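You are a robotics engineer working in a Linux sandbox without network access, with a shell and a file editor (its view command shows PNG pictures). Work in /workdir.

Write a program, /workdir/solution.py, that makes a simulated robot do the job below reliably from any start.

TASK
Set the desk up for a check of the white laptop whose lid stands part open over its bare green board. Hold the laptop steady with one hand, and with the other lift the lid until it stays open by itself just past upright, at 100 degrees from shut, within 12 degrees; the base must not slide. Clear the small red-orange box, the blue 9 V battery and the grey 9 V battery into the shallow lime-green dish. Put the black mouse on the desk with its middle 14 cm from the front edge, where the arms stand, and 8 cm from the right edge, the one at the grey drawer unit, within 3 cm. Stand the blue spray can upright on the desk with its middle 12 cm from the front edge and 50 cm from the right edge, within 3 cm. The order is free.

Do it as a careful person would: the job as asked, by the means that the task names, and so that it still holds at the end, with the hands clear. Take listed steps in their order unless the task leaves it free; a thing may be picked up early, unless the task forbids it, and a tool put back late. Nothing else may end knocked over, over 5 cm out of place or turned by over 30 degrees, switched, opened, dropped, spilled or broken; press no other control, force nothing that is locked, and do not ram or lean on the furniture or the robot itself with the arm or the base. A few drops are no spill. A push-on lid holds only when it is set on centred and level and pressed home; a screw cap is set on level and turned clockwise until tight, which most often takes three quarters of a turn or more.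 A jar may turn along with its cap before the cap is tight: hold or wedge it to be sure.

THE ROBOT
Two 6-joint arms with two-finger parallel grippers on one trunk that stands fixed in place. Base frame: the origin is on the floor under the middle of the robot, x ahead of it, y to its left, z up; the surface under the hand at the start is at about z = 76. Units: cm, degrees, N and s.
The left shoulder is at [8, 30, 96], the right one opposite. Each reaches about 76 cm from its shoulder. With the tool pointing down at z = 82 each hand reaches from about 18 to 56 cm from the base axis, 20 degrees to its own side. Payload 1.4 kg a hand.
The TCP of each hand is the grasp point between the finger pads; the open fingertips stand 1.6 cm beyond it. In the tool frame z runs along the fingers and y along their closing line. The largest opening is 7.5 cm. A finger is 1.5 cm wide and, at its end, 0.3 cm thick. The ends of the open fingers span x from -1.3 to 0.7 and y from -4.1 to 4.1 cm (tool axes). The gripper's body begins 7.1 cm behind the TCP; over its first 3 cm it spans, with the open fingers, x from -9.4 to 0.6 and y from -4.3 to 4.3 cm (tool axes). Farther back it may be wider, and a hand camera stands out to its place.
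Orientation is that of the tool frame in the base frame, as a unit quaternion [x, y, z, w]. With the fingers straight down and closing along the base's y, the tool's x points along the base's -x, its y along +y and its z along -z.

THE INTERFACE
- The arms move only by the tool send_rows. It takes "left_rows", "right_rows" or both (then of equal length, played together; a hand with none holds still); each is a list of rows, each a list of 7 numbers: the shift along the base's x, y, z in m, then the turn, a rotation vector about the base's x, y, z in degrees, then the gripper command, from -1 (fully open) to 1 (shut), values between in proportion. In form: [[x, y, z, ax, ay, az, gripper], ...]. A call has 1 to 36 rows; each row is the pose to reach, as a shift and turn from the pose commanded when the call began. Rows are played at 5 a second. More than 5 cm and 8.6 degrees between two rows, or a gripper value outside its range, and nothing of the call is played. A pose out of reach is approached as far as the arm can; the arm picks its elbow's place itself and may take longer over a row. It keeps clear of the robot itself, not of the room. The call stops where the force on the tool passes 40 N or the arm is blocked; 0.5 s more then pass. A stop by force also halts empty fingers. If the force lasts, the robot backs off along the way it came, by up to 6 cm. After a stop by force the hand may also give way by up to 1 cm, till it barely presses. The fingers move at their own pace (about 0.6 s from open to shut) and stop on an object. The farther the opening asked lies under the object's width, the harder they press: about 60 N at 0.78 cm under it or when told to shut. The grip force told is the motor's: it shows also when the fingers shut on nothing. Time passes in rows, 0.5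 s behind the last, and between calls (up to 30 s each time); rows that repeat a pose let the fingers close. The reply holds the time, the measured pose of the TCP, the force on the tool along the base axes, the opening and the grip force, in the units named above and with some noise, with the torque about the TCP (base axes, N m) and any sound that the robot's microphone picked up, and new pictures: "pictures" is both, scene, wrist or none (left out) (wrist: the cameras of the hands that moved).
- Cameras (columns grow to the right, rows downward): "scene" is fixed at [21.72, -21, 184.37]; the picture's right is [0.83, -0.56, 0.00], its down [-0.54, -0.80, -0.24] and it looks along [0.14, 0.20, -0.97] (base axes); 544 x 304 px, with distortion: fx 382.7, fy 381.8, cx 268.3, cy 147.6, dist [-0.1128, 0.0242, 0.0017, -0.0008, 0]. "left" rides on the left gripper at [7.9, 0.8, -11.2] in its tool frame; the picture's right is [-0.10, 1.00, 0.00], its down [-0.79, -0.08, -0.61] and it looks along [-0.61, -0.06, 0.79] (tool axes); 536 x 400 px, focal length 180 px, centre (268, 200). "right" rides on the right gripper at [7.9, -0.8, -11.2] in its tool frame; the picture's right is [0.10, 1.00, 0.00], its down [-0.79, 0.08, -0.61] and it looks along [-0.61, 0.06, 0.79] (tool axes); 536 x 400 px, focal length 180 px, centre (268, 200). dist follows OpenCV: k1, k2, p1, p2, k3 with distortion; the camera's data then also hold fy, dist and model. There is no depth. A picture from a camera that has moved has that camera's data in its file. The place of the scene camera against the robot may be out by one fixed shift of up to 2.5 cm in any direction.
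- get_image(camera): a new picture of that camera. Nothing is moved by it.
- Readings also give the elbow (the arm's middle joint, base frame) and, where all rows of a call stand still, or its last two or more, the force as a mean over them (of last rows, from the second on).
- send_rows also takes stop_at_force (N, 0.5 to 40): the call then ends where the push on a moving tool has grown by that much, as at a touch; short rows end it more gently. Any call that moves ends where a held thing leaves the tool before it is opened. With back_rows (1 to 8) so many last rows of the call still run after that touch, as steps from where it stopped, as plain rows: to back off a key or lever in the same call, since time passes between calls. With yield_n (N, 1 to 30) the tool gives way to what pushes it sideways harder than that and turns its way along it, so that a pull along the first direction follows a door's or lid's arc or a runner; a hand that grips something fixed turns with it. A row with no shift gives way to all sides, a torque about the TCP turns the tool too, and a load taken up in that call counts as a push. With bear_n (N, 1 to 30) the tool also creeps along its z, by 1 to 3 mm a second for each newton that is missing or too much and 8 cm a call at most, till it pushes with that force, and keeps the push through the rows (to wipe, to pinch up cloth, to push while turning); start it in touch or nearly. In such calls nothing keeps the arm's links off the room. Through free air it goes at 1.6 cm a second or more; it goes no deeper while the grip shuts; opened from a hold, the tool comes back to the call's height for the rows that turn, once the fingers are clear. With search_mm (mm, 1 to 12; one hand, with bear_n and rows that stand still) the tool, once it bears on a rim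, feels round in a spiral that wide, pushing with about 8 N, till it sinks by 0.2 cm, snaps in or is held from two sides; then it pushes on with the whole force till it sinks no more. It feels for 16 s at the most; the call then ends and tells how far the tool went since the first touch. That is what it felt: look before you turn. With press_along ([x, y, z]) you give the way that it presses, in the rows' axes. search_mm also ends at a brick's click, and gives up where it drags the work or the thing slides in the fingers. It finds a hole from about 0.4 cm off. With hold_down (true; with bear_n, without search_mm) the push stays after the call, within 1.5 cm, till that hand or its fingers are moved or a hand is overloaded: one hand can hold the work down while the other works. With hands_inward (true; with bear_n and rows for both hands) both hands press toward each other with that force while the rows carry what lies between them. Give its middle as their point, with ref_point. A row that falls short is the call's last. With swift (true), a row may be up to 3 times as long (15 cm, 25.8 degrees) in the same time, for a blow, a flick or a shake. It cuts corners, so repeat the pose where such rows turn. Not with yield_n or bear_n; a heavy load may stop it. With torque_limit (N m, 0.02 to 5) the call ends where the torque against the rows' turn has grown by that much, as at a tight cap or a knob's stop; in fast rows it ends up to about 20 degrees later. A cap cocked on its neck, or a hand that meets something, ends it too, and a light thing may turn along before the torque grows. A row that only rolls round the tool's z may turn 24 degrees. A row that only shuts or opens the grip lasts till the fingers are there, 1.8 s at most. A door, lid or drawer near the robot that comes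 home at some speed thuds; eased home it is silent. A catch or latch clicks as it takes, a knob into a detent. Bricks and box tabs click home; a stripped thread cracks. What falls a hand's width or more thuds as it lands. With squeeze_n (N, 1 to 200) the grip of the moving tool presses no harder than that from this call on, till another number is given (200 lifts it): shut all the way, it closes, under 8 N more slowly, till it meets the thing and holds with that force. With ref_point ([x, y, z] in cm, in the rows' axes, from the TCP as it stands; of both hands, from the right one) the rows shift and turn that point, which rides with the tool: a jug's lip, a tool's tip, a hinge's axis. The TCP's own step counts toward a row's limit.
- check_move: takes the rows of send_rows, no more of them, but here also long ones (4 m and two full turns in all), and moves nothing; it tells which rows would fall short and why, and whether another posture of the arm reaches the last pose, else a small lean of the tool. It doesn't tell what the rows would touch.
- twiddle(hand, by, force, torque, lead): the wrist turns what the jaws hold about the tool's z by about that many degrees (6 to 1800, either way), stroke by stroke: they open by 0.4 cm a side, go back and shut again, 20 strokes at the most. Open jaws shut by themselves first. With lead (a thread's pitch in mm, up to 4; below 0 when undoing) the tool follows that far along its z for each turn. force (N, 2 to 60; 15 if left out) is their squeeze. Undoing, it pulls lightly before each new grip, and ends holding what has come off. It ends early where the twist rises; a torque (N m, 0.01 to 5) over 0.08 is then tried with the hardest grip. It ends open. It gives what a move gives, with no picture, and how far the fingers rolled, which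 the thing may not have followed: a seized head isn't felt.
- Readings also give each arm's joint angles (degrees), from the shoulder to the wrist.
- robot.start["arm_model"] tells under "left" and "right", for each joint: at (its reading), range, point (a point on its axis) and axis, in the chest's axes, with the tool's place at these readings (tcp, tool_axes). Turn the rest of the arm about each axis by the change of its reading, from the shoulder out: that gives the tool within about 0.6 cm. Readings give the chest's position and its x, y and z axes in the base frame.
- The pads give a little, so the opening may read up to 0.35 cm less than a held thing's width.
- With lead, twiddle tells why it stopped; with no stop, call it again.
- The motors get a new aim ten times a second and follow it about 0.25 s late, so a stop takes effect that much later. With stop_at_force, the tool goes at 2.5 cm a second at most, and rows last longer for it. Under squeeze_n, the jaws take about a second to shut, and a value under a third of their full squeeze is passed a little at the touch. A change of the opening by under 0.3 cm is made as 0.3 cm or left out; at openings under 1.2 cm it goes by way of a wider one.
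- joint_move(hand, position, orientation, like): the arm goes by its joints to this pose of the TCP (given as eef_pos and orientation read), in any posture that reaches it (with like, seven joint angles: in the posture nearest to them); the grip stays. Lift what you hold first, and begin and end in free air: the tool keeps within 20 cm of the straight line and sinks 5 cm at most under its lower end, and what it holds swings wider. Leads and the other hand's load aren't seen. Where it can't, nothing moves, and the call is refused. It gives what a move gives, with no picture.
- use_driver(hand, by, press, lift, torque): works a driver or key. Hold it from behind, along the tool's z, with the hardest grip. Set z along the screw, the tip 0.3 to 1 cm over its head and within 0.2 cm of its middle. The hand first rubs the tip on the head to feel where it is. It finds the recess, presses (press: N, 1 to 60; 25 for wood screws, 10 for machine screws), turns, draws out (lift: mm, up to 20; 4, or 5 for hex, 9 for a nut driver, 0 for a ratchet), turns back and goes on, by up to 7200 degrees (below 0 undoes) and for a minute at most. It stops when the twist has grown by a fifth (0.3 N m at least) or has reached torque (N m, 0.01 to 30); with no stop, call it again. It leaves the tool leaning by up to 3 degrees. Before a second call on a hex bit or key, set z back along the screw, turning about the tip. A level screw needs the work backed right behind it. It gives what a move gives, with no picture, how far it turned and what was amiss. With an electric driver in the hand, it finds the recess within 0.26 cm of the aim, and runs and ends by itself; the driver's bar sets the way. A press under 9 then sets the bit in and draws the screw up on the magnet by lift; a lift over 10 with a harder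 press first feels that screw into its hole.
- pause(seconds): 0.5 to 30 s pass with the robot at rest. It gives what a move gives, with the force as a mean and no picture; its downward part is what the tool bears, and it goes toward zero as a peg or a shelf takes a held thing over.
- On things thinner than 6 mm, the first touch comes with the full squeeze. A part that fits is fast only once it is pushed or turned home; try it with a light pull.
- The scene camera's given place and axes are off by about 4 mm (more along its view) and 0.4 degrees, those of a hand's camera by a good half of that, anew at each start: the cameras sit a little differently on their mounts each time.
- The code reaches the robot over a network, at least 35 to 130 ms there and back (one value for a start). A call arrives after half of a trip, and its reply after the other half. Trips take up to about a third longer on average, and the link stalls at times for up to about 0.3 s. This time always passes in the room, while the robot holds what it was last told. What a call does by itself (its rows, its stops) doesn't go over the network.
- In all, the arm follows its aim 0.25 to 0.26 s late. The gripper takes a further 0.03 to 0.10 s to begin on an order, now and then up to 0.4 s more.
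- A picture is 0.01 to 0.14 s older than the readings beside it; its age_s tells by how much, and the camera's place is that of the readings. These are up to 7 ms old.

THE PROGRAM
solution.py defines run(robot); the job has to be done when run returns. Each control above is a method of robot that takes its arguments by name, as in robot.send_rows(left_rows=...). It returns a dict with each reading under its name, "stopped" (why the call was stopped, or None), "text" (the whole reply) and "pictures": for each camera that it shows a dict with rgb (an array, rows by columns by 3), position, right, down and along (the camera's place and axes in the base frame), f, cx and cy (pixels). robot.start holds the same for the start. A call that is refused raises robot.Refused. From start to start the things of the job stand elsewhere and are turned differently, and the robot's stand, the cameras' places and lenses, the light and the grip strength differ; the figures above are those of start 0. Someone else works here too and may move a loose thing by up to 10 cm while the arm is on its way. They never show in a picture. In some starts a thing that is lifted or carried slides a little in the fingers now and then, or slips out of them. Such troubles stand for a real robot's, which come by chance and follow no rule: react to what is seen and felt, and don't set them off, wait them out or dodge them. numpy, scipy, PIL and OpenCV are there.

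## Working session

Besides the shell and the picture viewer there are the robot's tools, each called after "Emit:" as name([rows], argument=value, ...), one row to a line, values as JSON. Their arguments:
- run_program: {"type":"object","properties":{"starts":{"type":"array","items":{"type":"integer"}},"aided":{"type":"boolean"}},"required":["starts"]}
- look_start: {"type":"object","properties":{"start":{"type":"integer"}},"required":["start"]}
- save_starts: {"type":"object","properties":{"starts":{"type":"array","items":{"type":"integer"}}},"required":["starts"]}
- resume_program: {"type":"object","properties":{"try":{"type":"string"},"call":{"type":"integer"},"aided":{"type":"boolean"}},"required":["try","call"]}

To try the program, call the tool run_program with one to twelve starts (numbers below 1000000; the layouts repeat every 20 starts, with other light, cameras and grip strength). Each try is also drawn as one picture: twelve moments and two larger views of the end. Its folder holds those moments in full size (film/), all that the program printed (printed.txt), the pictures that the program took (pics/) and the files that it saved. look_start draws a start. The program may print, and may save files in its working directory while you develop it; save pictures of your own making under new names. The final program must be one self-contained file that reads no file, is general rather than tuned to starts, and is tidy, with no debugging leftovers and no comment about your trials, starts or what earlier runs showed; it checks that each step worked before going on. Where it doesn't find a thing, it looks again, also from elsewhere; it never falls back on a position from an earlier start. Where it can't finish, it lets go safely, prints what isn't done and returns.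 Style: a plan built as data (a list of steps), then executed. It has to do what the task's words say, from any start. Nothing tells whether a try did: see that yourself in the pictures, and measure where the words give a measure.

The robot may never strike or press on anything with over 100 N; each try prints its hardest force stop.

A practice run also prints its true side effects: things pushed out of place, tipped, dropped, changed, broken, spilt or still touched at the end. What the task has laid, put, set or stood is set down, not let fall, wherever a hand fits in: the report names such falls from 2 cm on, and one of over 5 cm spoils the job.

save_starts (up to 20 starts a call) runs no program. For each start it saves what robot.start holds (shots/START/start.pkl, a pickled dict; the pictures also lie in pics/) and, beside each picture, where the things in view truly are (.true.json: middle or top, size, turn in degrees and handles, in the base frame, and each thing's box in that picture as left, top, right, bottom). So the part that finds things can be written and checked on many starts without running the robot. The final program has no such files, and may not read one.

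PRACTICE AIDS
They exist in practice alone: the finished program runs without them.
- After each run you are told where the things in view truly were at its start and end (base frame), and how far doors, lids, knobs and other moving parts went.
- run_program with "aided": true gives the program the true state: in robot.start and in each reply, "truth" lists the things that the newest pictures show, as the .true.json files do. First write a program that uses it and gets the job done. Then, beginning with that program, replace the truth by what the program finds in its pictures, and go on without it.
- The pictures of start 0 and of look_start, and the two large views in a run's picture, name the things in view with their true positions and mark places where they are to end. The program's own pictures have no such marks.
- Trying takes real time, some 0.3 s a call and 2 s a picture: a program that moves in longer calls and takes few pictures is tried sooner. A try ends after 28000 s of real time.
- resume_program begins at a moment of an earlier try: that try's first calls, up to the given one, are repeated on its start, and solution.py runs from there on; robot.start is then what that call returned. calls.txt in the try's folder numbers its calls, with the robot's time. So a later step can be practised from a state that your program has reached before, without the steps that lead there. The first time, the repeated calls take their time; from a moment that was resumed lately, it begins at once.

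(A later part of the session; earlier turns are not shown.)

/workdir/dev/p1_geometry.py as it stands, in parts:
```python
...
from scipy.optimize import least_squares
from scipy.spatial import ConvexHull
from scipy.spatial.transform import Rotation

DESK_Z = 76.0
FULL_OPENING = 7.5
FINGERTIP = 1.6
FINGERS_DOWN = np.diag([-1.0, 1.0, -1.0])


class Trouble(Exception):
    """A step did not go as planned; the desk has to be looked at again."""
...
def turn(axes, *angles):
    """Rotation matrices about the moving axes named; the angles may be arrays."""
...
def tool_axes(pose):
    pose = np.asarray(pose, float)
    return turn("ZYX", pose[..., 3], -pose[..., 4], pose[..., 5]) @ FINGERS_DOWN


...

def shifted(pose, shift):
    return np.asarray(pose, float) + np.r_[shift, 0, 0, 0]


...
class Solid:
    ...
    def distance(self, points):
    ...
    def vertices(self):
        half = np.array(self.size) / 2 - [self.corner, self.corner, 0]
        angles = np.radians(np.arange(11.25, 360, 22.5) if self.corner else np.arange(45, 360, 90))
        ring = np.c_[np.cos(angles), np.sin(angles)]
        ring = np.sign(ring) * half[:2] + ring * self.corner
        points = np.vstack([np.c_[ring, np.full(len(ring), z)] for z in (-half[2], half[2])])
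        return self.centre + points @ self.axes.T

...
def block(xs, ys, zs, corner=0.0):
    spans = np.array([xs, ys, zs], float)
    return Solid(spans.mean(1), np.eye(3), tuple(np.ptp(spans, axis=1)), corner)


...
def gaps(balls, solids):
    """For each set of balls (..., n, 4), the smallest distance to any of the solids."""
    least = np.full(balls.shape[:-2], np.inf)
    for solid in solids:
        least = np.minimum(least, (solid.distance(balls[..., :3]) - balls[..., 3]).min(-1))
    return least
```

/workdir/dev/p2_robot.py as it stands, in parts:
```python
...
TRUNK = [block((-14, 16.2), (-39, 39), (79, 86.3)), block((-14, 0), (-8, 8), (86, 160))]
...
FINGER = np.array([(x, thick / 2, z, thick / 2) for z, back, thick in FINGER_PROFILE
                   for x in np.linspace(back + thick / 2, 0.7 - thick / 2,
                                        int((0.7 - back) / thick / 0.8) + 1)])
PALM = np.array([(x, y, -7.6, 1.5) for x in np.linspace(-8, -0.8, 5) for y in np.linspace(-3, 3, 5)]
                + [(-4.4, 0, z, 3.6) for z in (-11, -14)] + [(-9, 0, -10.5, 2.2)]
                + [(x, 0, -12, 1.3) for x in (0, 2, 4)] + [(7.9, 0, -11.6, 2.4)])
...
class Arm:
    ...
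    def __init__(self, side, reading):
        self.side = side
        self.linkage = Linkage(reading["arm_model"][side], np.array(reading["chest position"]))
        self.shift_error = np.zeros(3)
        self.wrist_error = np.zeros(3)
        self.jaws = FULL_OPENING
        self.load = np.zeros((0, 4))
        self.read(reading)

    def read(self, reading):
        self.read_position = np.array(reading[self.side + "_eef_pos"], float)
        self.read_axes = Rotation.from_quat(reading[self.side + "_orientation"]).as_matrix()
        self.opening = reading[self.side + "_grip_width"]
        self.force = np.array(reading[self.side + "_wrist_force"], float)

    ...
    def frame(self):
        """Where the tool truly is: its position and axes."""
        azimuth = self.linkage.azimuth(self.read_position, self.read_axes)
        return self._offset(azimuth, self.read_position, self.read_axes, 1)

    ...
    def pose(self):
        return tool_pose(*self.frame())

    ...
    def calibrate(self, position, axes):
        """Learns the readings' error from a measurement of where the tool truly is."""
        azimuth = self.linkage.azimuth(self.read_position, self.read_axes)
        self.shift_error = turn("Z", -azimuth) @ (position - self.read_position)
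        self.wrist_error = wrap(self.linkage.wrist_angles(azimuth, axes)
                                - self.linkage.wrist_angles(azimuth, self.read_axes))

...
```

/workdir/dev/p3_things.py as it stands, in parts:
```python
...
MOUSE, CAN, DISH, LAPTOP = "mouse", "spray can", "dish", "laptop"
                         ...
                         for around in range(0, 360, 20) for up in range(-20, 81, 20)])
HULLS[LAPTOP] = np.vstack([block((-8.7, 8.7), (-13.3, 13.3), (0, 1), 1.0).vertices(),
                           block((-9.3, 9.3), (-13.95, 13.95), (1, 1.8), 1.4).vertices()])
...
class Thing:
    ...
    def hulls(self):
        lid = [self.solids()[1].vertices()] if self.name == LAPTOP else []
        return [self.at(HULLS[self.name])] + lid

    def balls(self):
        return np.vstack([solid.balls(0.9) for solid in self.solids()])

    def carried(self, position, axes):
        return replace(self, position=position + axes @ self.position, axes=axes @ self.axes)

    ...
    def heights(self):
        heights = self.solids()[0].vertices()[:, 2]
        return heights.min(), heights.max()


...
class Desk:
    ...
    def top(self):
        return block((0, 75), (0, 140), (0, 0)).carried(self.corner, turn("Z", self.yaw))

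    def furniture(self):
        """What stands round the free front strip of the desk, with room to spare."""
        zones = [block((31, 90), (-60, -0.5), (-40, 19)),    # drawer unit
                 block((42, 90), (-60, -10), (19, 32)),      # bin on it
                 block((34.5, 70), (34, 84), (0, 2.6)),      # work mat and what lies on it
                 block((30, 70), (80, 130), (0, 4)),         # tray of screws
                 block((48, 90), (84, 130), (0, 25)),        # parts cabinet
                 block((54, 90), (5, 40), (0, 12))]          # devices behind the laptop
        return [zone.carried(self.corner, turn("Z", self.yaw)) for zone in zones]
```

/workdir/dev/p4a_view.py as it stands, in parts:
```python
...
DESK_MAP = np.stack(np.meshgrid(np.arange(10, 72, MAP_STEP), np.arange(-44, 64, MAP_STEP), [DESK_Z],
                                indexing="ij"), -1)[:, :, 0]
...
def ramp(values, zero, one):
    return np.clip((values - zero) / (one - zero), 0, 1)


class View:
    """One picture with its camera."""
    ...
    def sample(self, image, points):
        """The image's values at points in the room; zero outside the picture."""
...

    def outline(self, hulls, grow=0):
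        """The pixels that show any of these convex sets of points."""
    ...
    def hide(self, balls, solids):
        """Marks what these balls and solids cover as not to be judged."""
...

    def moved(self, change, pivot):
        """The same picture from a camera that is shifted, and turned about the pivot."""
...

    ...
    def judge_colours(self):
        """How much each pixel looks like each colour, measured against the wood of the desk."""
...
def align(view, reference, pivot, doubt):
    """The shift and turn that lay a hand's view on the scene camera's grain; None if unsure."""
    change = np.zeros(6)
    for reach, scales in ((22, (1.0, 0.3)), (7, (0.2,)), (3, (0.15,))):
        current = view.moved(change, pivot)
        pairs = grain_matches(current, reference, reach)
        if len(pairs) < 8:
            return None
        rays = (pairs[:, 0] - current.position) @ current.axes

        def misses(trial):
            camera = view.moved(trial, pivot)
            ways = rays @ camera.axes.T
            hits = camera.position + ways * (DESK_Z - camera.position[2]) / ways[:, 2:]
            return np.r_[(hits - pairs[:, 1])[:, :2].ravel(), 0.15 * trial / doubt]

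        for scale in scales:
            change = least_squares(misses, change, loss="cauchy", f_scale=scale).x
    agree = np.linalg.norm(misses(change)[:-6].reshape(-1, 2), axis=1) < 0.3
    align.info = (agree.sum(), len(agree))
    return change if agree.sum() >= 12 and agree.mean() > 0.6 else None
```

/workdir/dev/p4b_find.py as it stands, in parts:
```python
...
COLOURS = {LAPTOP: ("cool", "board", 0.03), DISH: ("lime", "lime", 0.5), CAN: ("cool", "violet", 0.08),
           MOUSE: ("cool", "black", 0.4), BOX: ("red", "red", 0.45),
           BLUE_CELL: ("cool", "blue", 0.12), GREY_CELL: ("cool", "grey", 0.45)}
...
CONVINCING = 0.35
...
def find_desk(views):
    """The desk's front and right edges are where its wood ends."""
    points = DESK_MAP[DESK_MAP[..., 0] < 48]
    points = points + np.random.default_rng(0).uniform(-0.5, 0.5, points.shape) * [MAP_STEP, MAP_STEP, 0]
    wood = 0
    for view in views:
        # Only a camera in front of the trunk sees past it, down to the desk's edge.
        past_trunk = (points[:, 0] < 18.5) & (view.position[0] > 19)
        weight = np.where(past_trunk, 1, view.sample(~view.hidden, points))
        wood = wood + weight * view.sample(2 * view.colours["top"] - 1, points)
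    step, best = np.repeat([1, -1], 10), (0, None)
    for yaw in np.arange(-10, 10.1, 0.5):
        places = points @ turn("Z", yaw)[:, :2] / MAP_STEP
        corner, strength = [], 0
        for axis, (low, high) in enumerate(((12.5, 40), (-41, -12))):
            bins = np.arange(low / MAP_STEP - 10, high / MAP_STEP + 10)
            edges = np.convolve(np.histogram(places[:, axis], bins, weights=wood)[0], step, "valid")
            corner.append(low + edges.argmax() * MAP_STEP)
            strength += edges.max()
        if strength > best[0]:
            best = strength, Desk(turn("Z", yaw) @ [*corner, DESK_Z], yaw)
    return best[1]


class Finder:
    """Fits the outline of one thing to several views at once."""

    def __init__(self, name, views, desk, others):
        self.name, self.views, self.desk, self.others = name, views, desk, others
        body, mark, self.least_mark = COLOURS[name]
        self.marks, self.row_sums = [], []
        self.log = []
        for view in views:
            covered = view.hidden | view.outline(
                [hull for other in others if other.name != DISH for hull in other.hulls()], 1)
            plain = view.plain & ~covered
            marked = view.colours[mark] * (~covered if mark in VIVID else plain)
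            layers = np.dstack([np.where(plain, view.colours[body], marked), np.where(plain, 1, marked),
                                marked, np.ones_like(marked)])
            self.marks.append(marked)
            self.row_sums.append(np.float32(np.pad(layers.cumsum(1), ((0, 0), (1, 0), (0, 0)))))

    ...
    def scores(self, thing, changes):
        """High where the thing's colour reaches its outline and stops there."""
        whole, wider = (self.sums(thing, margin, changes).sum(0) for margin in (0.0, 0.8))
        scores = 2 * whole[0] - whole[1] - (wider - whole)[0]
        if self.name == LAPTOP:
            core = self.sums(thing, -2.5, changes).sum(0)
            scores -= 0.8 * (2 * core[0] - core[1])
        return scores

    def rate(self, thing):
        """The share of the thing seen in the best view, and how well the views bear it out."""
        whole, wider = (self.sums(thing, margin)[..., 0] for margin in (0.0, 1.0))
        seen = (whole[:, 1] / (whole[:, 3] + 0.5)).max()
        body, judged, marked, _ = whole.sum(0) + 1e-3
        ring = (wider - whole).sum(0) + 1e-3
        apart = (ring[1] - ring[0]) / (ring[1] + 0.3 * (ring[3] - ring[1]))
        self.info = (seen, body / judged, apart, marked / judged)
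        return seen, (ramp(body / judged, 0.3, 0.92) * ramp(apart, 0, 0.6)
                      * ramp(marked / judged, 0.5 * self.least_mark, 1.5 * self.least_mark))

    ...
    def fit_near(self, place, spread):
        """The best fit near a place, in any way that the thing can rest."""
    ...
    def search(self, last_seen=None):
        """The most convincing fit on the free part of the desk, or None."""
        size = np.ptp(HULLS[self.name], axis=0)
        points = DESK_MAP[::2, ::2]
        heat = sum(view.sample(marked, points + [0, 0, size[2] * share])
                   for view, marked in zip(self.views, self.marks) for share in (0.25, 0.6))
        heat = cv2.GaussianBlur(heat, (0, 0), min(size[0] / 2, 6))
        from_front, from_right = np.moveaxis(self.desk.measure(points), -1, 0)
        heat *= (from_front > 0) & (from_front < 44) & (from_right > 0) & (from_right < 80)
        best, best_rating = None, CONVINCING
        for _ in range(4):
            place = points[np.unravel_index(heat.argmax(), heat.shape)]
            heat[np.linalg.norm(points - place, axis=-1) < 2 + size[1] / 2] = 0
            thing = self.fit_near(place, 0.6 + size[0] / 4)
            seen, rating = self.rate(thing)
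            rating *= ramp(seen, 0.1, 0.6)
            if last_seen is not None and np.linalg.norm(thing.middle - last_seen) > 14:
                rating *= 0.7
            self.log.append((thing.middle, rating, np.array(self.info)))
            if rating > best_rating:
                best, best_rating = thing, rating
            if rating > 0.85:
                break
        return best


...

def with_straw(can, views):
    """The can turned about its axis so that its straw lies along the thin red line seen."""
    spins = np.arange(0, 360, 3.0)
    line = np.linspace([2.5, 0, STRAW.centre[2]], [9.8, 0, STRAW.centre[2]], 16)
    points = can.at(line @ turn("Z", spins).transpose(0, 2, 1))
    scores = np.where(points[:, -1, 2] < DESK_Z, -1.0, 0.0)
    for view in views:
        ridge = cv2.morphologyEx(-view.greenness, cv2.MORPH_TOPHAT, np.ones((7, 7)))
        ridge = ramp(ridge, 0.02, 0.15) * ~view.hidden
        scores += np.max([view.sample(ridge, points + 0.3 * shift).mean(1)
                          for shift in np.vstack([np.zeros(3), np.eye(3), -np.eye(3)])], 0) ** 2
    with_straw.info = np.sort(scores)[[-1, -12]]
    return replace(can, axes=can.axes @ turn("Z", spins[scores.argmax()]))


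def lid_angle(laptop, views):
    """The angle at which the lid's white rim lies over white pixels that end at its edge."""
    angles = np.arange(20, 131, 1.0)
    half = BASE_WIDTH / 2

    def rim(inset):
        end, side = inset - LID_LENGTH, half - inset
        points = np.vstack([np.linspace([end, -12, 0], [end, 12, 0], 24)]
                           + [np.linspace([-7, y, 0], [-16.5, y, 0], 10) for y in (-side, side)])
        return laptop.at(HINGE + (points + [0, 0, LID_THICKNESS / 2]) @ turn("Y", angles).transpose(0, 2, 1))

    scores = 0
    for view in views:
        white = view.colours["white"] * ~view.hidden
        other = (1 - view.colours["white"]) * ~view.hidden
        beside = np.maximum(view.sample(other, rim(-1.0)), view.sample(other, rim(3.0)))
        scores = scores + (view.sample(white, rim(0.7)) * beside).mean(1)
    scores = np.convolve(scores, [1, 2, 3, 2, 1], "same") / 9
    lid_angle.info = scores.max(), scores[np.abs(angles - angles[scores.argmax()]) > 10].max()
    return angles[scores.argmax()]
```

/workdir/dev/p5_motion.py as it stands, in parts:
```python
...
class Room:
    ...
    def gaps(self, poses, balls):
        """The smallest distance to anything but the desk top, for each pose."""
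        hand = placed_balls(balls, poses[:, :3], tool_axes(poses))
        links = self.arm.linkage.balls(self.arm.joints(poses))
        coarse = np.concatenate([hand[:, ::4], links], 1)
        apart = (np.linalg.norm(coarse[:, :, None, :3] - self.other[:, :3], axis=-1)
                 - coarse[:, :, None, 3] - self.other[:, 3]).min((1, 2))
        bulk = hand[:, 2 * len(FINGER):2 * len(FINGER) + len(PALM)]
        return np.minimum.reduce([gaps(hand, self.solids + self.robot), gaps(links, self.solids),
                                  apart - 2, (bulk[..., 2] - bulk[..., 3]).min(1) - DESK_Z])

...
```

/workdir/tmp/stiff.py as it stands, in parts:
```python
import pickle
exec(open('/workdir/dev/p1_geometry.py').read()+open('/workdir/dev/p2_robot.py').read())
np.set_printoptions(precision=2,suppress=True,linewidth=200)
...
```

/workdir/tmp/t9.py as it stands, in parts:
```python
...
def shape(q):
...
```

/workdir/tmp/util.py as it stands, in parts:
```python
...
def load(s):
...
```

```bash
cd /workdir && python3 - <<'E'
import re
def sub(f,a,b,n=1):
    s=open(f).read(); assert s.count(a)>=1,(f,a); open(f,'w').write(s.replace(a,b) if n==0 else s.replace(a,b,n))
sub('dev/p1_geometry.py','from scipy.spatial import ConvexHull\n','')
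sub('dev/p1_geometry.py','''def shifted(pose, shift):
    return np.asarray(pose, float) + np.r_[shift, 0, 0, 0]
''','''def raised(pose, height):
    return pose + np.multiply.outer(height, [0, 0, 1.0, 0, 0, 0])
''')
sub('dev/p1_geometry.py','''    least = np.full(balls.shape[:-2], np.inf)
    for solid in solids:
        least = np.minimum(least, (solid.distance(balls[..., :3]) - balls[..., 3]).min(-1))
    return least
''','''    least, rough = np.full(len(balls), FAR), balls[:, ::9]
    for solid in solids:
        near = (solid.distance(rough[..., :3]) - rough[..., 3]).min(1) < least + 9
        distances = solid.distance(balls[near, :, :3]) - balls[near, :, 3]
        least[near] = np.minimum(least[near], distances.min(1))
    return least
''')
sub('dev/p1_geometry.py','"""For each set of balls (..., n, 4), the smallest distance to any of the solids."""','"""For each set of balls (n, m, 4), the smallest distance to any of the solids, up to FAR."""')
sub('dev/p1_geometry.py','FINGERTIP = 1.6\n','FINGERTIP = 1.6\nFAR = 4.0\n')
sub('dev/p2_robot.py','        self.load = np.zeros((0, 4))\n','        self.held = None\n')
sub('dev/p2_robot.py','''    def balls(self):
        position, axes = self.frame()
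''','''    def load(self):
        """What the hand holds, placed in the room."""
        return self.held and self.held.carried(*self.frame())

    def balls(self):
        position, axes = self.frame()
''')
sub('dev/p3_things.py','''HULLS[LAPTOP] = np.vstack([block((-8.7, 8.7), (-13.3, 13.3), (0, 1), 1.0).vertices(),''','''HULLS[LAPTOP] = np.vstack([block((-9.1, 9.1), (-13.7, 13.7), (0, 1), 1.2).vertices(),''')
sub('dev/p3_things.py','''                 block((34.5, 70), (34, 84), (0, 2.6)),      # work mat and what lies on it
''','''                 block((36, 70), (34, 84), (0, 1.8)),        # work mat
                 block((33.5, 70), (48, 66), (0, 2.2)),      # tools that lie over its edge
''')
sub('dev/p4a_view.py','    align.info = (agree.sum(), len(agree))\n','')
sub('dev/p4b_find.py','        self.log = []\n','')
sub('dev/p4b_find.py','        self.info = (seen, body / judged, apart, marked / judged)\n','')
sub('dev/p4b_find.py','            self.log.append((thing.middle, rating, np.array(self.info)))\n','')
sub('dev/p4b_find.py','    with_straw.info = np.sort(scores)[[-1, -12]]\n','')
sub('dev/p4b_find.py','    lid_angle.info = scores.max(), scores[np.abs(angles - angles[scores.argmax()]) > 10].max()\n','')
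sub('dev/p4b_find.py','''        seen = (whole[:, 1] / (whole[:, 3] + 0.5)).max()
''','''        framed = [view.sample(np.ones_like(view.light), thing.hulls()[0]).mean() for view in self.views]
        seen = (framed * whole[:, 1] / (whole[:, 3] + 0.5)).max()
''')
sub('dev/p4b_find.py','''        scores = 2 * whole[0] - whole[1] - (wider - whole)[0]
''','''        scores = 2 * whole[0] - whole[1] - (wider - whole)[0] - np.hypot(*changes.T[:2])
''')
sub('dev/p4b_find.py','''        return best


def in_dish''','''        return best

    def track(self, known, exactly):
        """Where a known thing is now; None if it is gone from its place and not found."""
        seen, rating = self.rate(known)
        if seen < (0.25 if exactly else 0.6) or (rating > CONVINCING and not exactly):
            return known
        thing = self.fit_near(known.middle, 1.2)
        if self.rate(thing)[1] > CONVINCING:
            return thing if exactly else known
        return self.search(known.middle)


def in_dish''')
sub('dev/p4b_find.py','def with_straw(can, views):','def with_straw(can, views, known):')
sub('dev/p4b_find.py','''    scores = np.where(points[:, -1, 2] < DESK_Z, -1.0, 0.0)
''','''    scores = np.where(points[:, -1, 2] < DESK_Z, -1.0, 0.0)
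    if known:
        scores += 0.15 * ramp(turn("Z", spins)[:, :, 0] @ can.axes.T @ known.axes[:, 0], 0.97, 1)
''')
sub('dev/p5_motion.py','''        bulk = hand[:, 2 * len(FINGER):2 * len(FINGER) + len(PALM)]
''','''        bulk = hand[:, 2 * len(FINGER):]
''')
sub('dev/p5_motion.py','"""The smallest distance to anything but the desk top, for each pose."""','"""The smallest distance to anything, for each pose; only the fingers may near the desk top."""')
E
cat > dev/p4c_eyes.py <<'E'


# ---------------------------------------------------------------- keeping track of the desk

class Eyes:
    """Knows where the desk, the things on it and the hands truly are."""

    def __init__(self, robot, arms):
        self.robot, self.arms = robot, arms
        self.desk, self.things = None, {}
        self.scene_shift = np.zeros(3)
        self.grain = np.zeros(DESK_MAP.shape[:2], np.float32)

    def picture(self, camera):
        return View(self.robot.get_image(camera=camera)["pictures"][camera])

    def prepared(self, view):
        """The view with the robot masked out and the colours judged."""
        loads = [solid for arm in self.arms if arm.held for solid in arm.load().solids()]
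        view.hide(np.vstack([arm.balls() for arm in self.arms]), TRUNK + loads)
        view.judge_colours()
        return view

    def scene_view(self, picture=None):
        view = (picture or self.picture("scene")).moved(np.r_[self.scene_shift, 0, 0, 0], 0)
        grain, shown = self.prepared(view).grain(0.3)
        self.grain = np.where(shown, grain, self.grain)
        return view

    def hand_view(self, arm, picture=None):
        """A view from the hand, which also tells how far the arm's readings are out."""
        position, axes = arm.frame()
        tilt = Rotation.from_matrix(axes @ arm.read_axes.T).as_rotvec(degrees=True)
        view = picture or self.picture(arm.side)
        view = view.moved(np.r_[position - arm.read_position, tilt], arm.read_position)
        change = align(view, self.grain, position, np.array([2, 2, 1, 5, 5, 5]))
        if change is not None:
            view = view.moved(change, position)
            arm.calibrate(position + change[:3], Rotation.from_rotvec(change[3:], degrees=True).as_matrix() @ axes)
        return self.prepared(view)

    def all_views(self):
        scene, hands = self.picture("scene"), [self.picture(arm.side) for arm in self.arms]
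        if self.desk is None:
            # The scene camera is out by as much as both hands seem to be out alike.
            self.scene_view(scene)
            for arm, picture in zip(self.arms, hands):
                self.hand_view(arm, picture)
            self.scene_shift = np.mean([arm.read_position - arm.frame()[0] for arm in self.arms], 0) * [1, 1, 0]
            self.grain[:] = 0
            for arm in self.arms:
                arm.calibrate(arm.frame()[0] + self.scene_shift, arm.frame()[1])
        views = [self.scene_view(scene)] + [self.hand_view(*pair) for pair in zip(self.arms, hands)]
        self.desk = self.desk or find_desk(views)
        return views

    def update(self, views, wanted):
        """Measures the wanted things anew and checks the others; returns those not found."""
        furniture = [zone.vertices() for zone in self.desk.furniture()]
        for view in views:
            view.plain = view.outline([self.desk.top().vertices()]) & ~view.outline(furniture, 1)
        missing = []
        for name in COLOURS:
            known = self.things.get(name)
            if known is None and name not in wanted:
                continue
            finder = Finder(name, views, self.desk, self.others(name))
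            thing = finder.track(known, name in wanted) if known else finder.search()
            if thing is None:
                missing.append(name)
                continue
            if name == CAN and thing is not known:
                thing = with_straw(thing, views, known)
            if name == LAPTOP and thing is not known:
                thing.lid = lid_angle(thing, views)
            self.things[name] = thing
        return missing

    def glance(self, arm, wanted):
        """A close look from the hand, helped by the scene camera if something has moved."""
        views = [self.hand_view(arm)]
        missing = self.update(views, wanted)
        if missing:
            missing = self.update(views + [self.scene_view()], missing)
        for name in set(missing) & set(wanted):
            raise Trouble(f"the {name} is no longer where it was")

    def others(self, name):
        return [thing for thing in self.things.values() if thing.name != name]

    def solids(self, without=None):
        return [solid for thing in self.others(without) for solid in thing.solids()] + self.desk.furniture()
E
cat > dev/p6_grips.py <<'E'


# ---------------------------------------------------------------- choosing grips and places

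PITCHES = np.arange(-40, 51, 10.0)
SPINS = turn("Z", np.arange(0, 360, 15.0))
COLUMN = np.array([0, 0.3, 0.65, 1])
CARRY_HEIGHT, TRAVEL_Z = 3.5, 91.5
FINGER_ROOM = (3.4, 2.2)


@dataclass
class Grip:
    """A tool pose round a thing, and how far above it the open fingers are clear of the thing."""
    arm: Arm
    pose: np.ndarray
    width: float
    opening: float
    rise: float
    merit: float

    def above(self):
        return raised(self.pose, self.rise)


def closing_ways(thing):
    """The yaws of the tool that pinch a thing squarely, each with the thing's width there."""
    body = thing.solids()[0]
    if thing.name == CAN and thing.upright:
        return [(yaw, body.size[0]) for yaw in range(0, 360, 15)]
    across = zip(body.axes.T, body.size)
    if thing.name == CAN:
        across = [(np.cross(body.axes[:, 2], [0, 0, 1]), body.size[0])]
    return [(np.degrees(np.arctan2(axis[1], axis[0])) + side, size)
            for axis, size in across for side in (-90, 90) if abs(axis[2]) < 0.5 and size < 5]


def grip_heights(thing):
    """How far above its floor a thing is best pinched, and where else if room is short."""
    height = np.ptp(thing.heights())
    return [height - 1.3] if height > 6 else [2.7, 3.9] if height > 4.7 else [0]


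def finger_depth(poses):
    """How far the fingers reach below the TCP."""
    return -(tool_axes(poses)[:, 2] @ FINGER[:, :3].T - FINGER[:, 3]).min(1)


def rated_grips(room, poses, width, held, merits):
    """The grips at those poses that the arm can go straight down to and up from, best first.

    held(n) is the thing that lies between the fingers at pose n, in the tool frame.
    """
    arm, grips = room.arm, []
    tops = np.array([hull[:, 2].max() for hull in held])
    return grips
E
```

```text
(no output)
```

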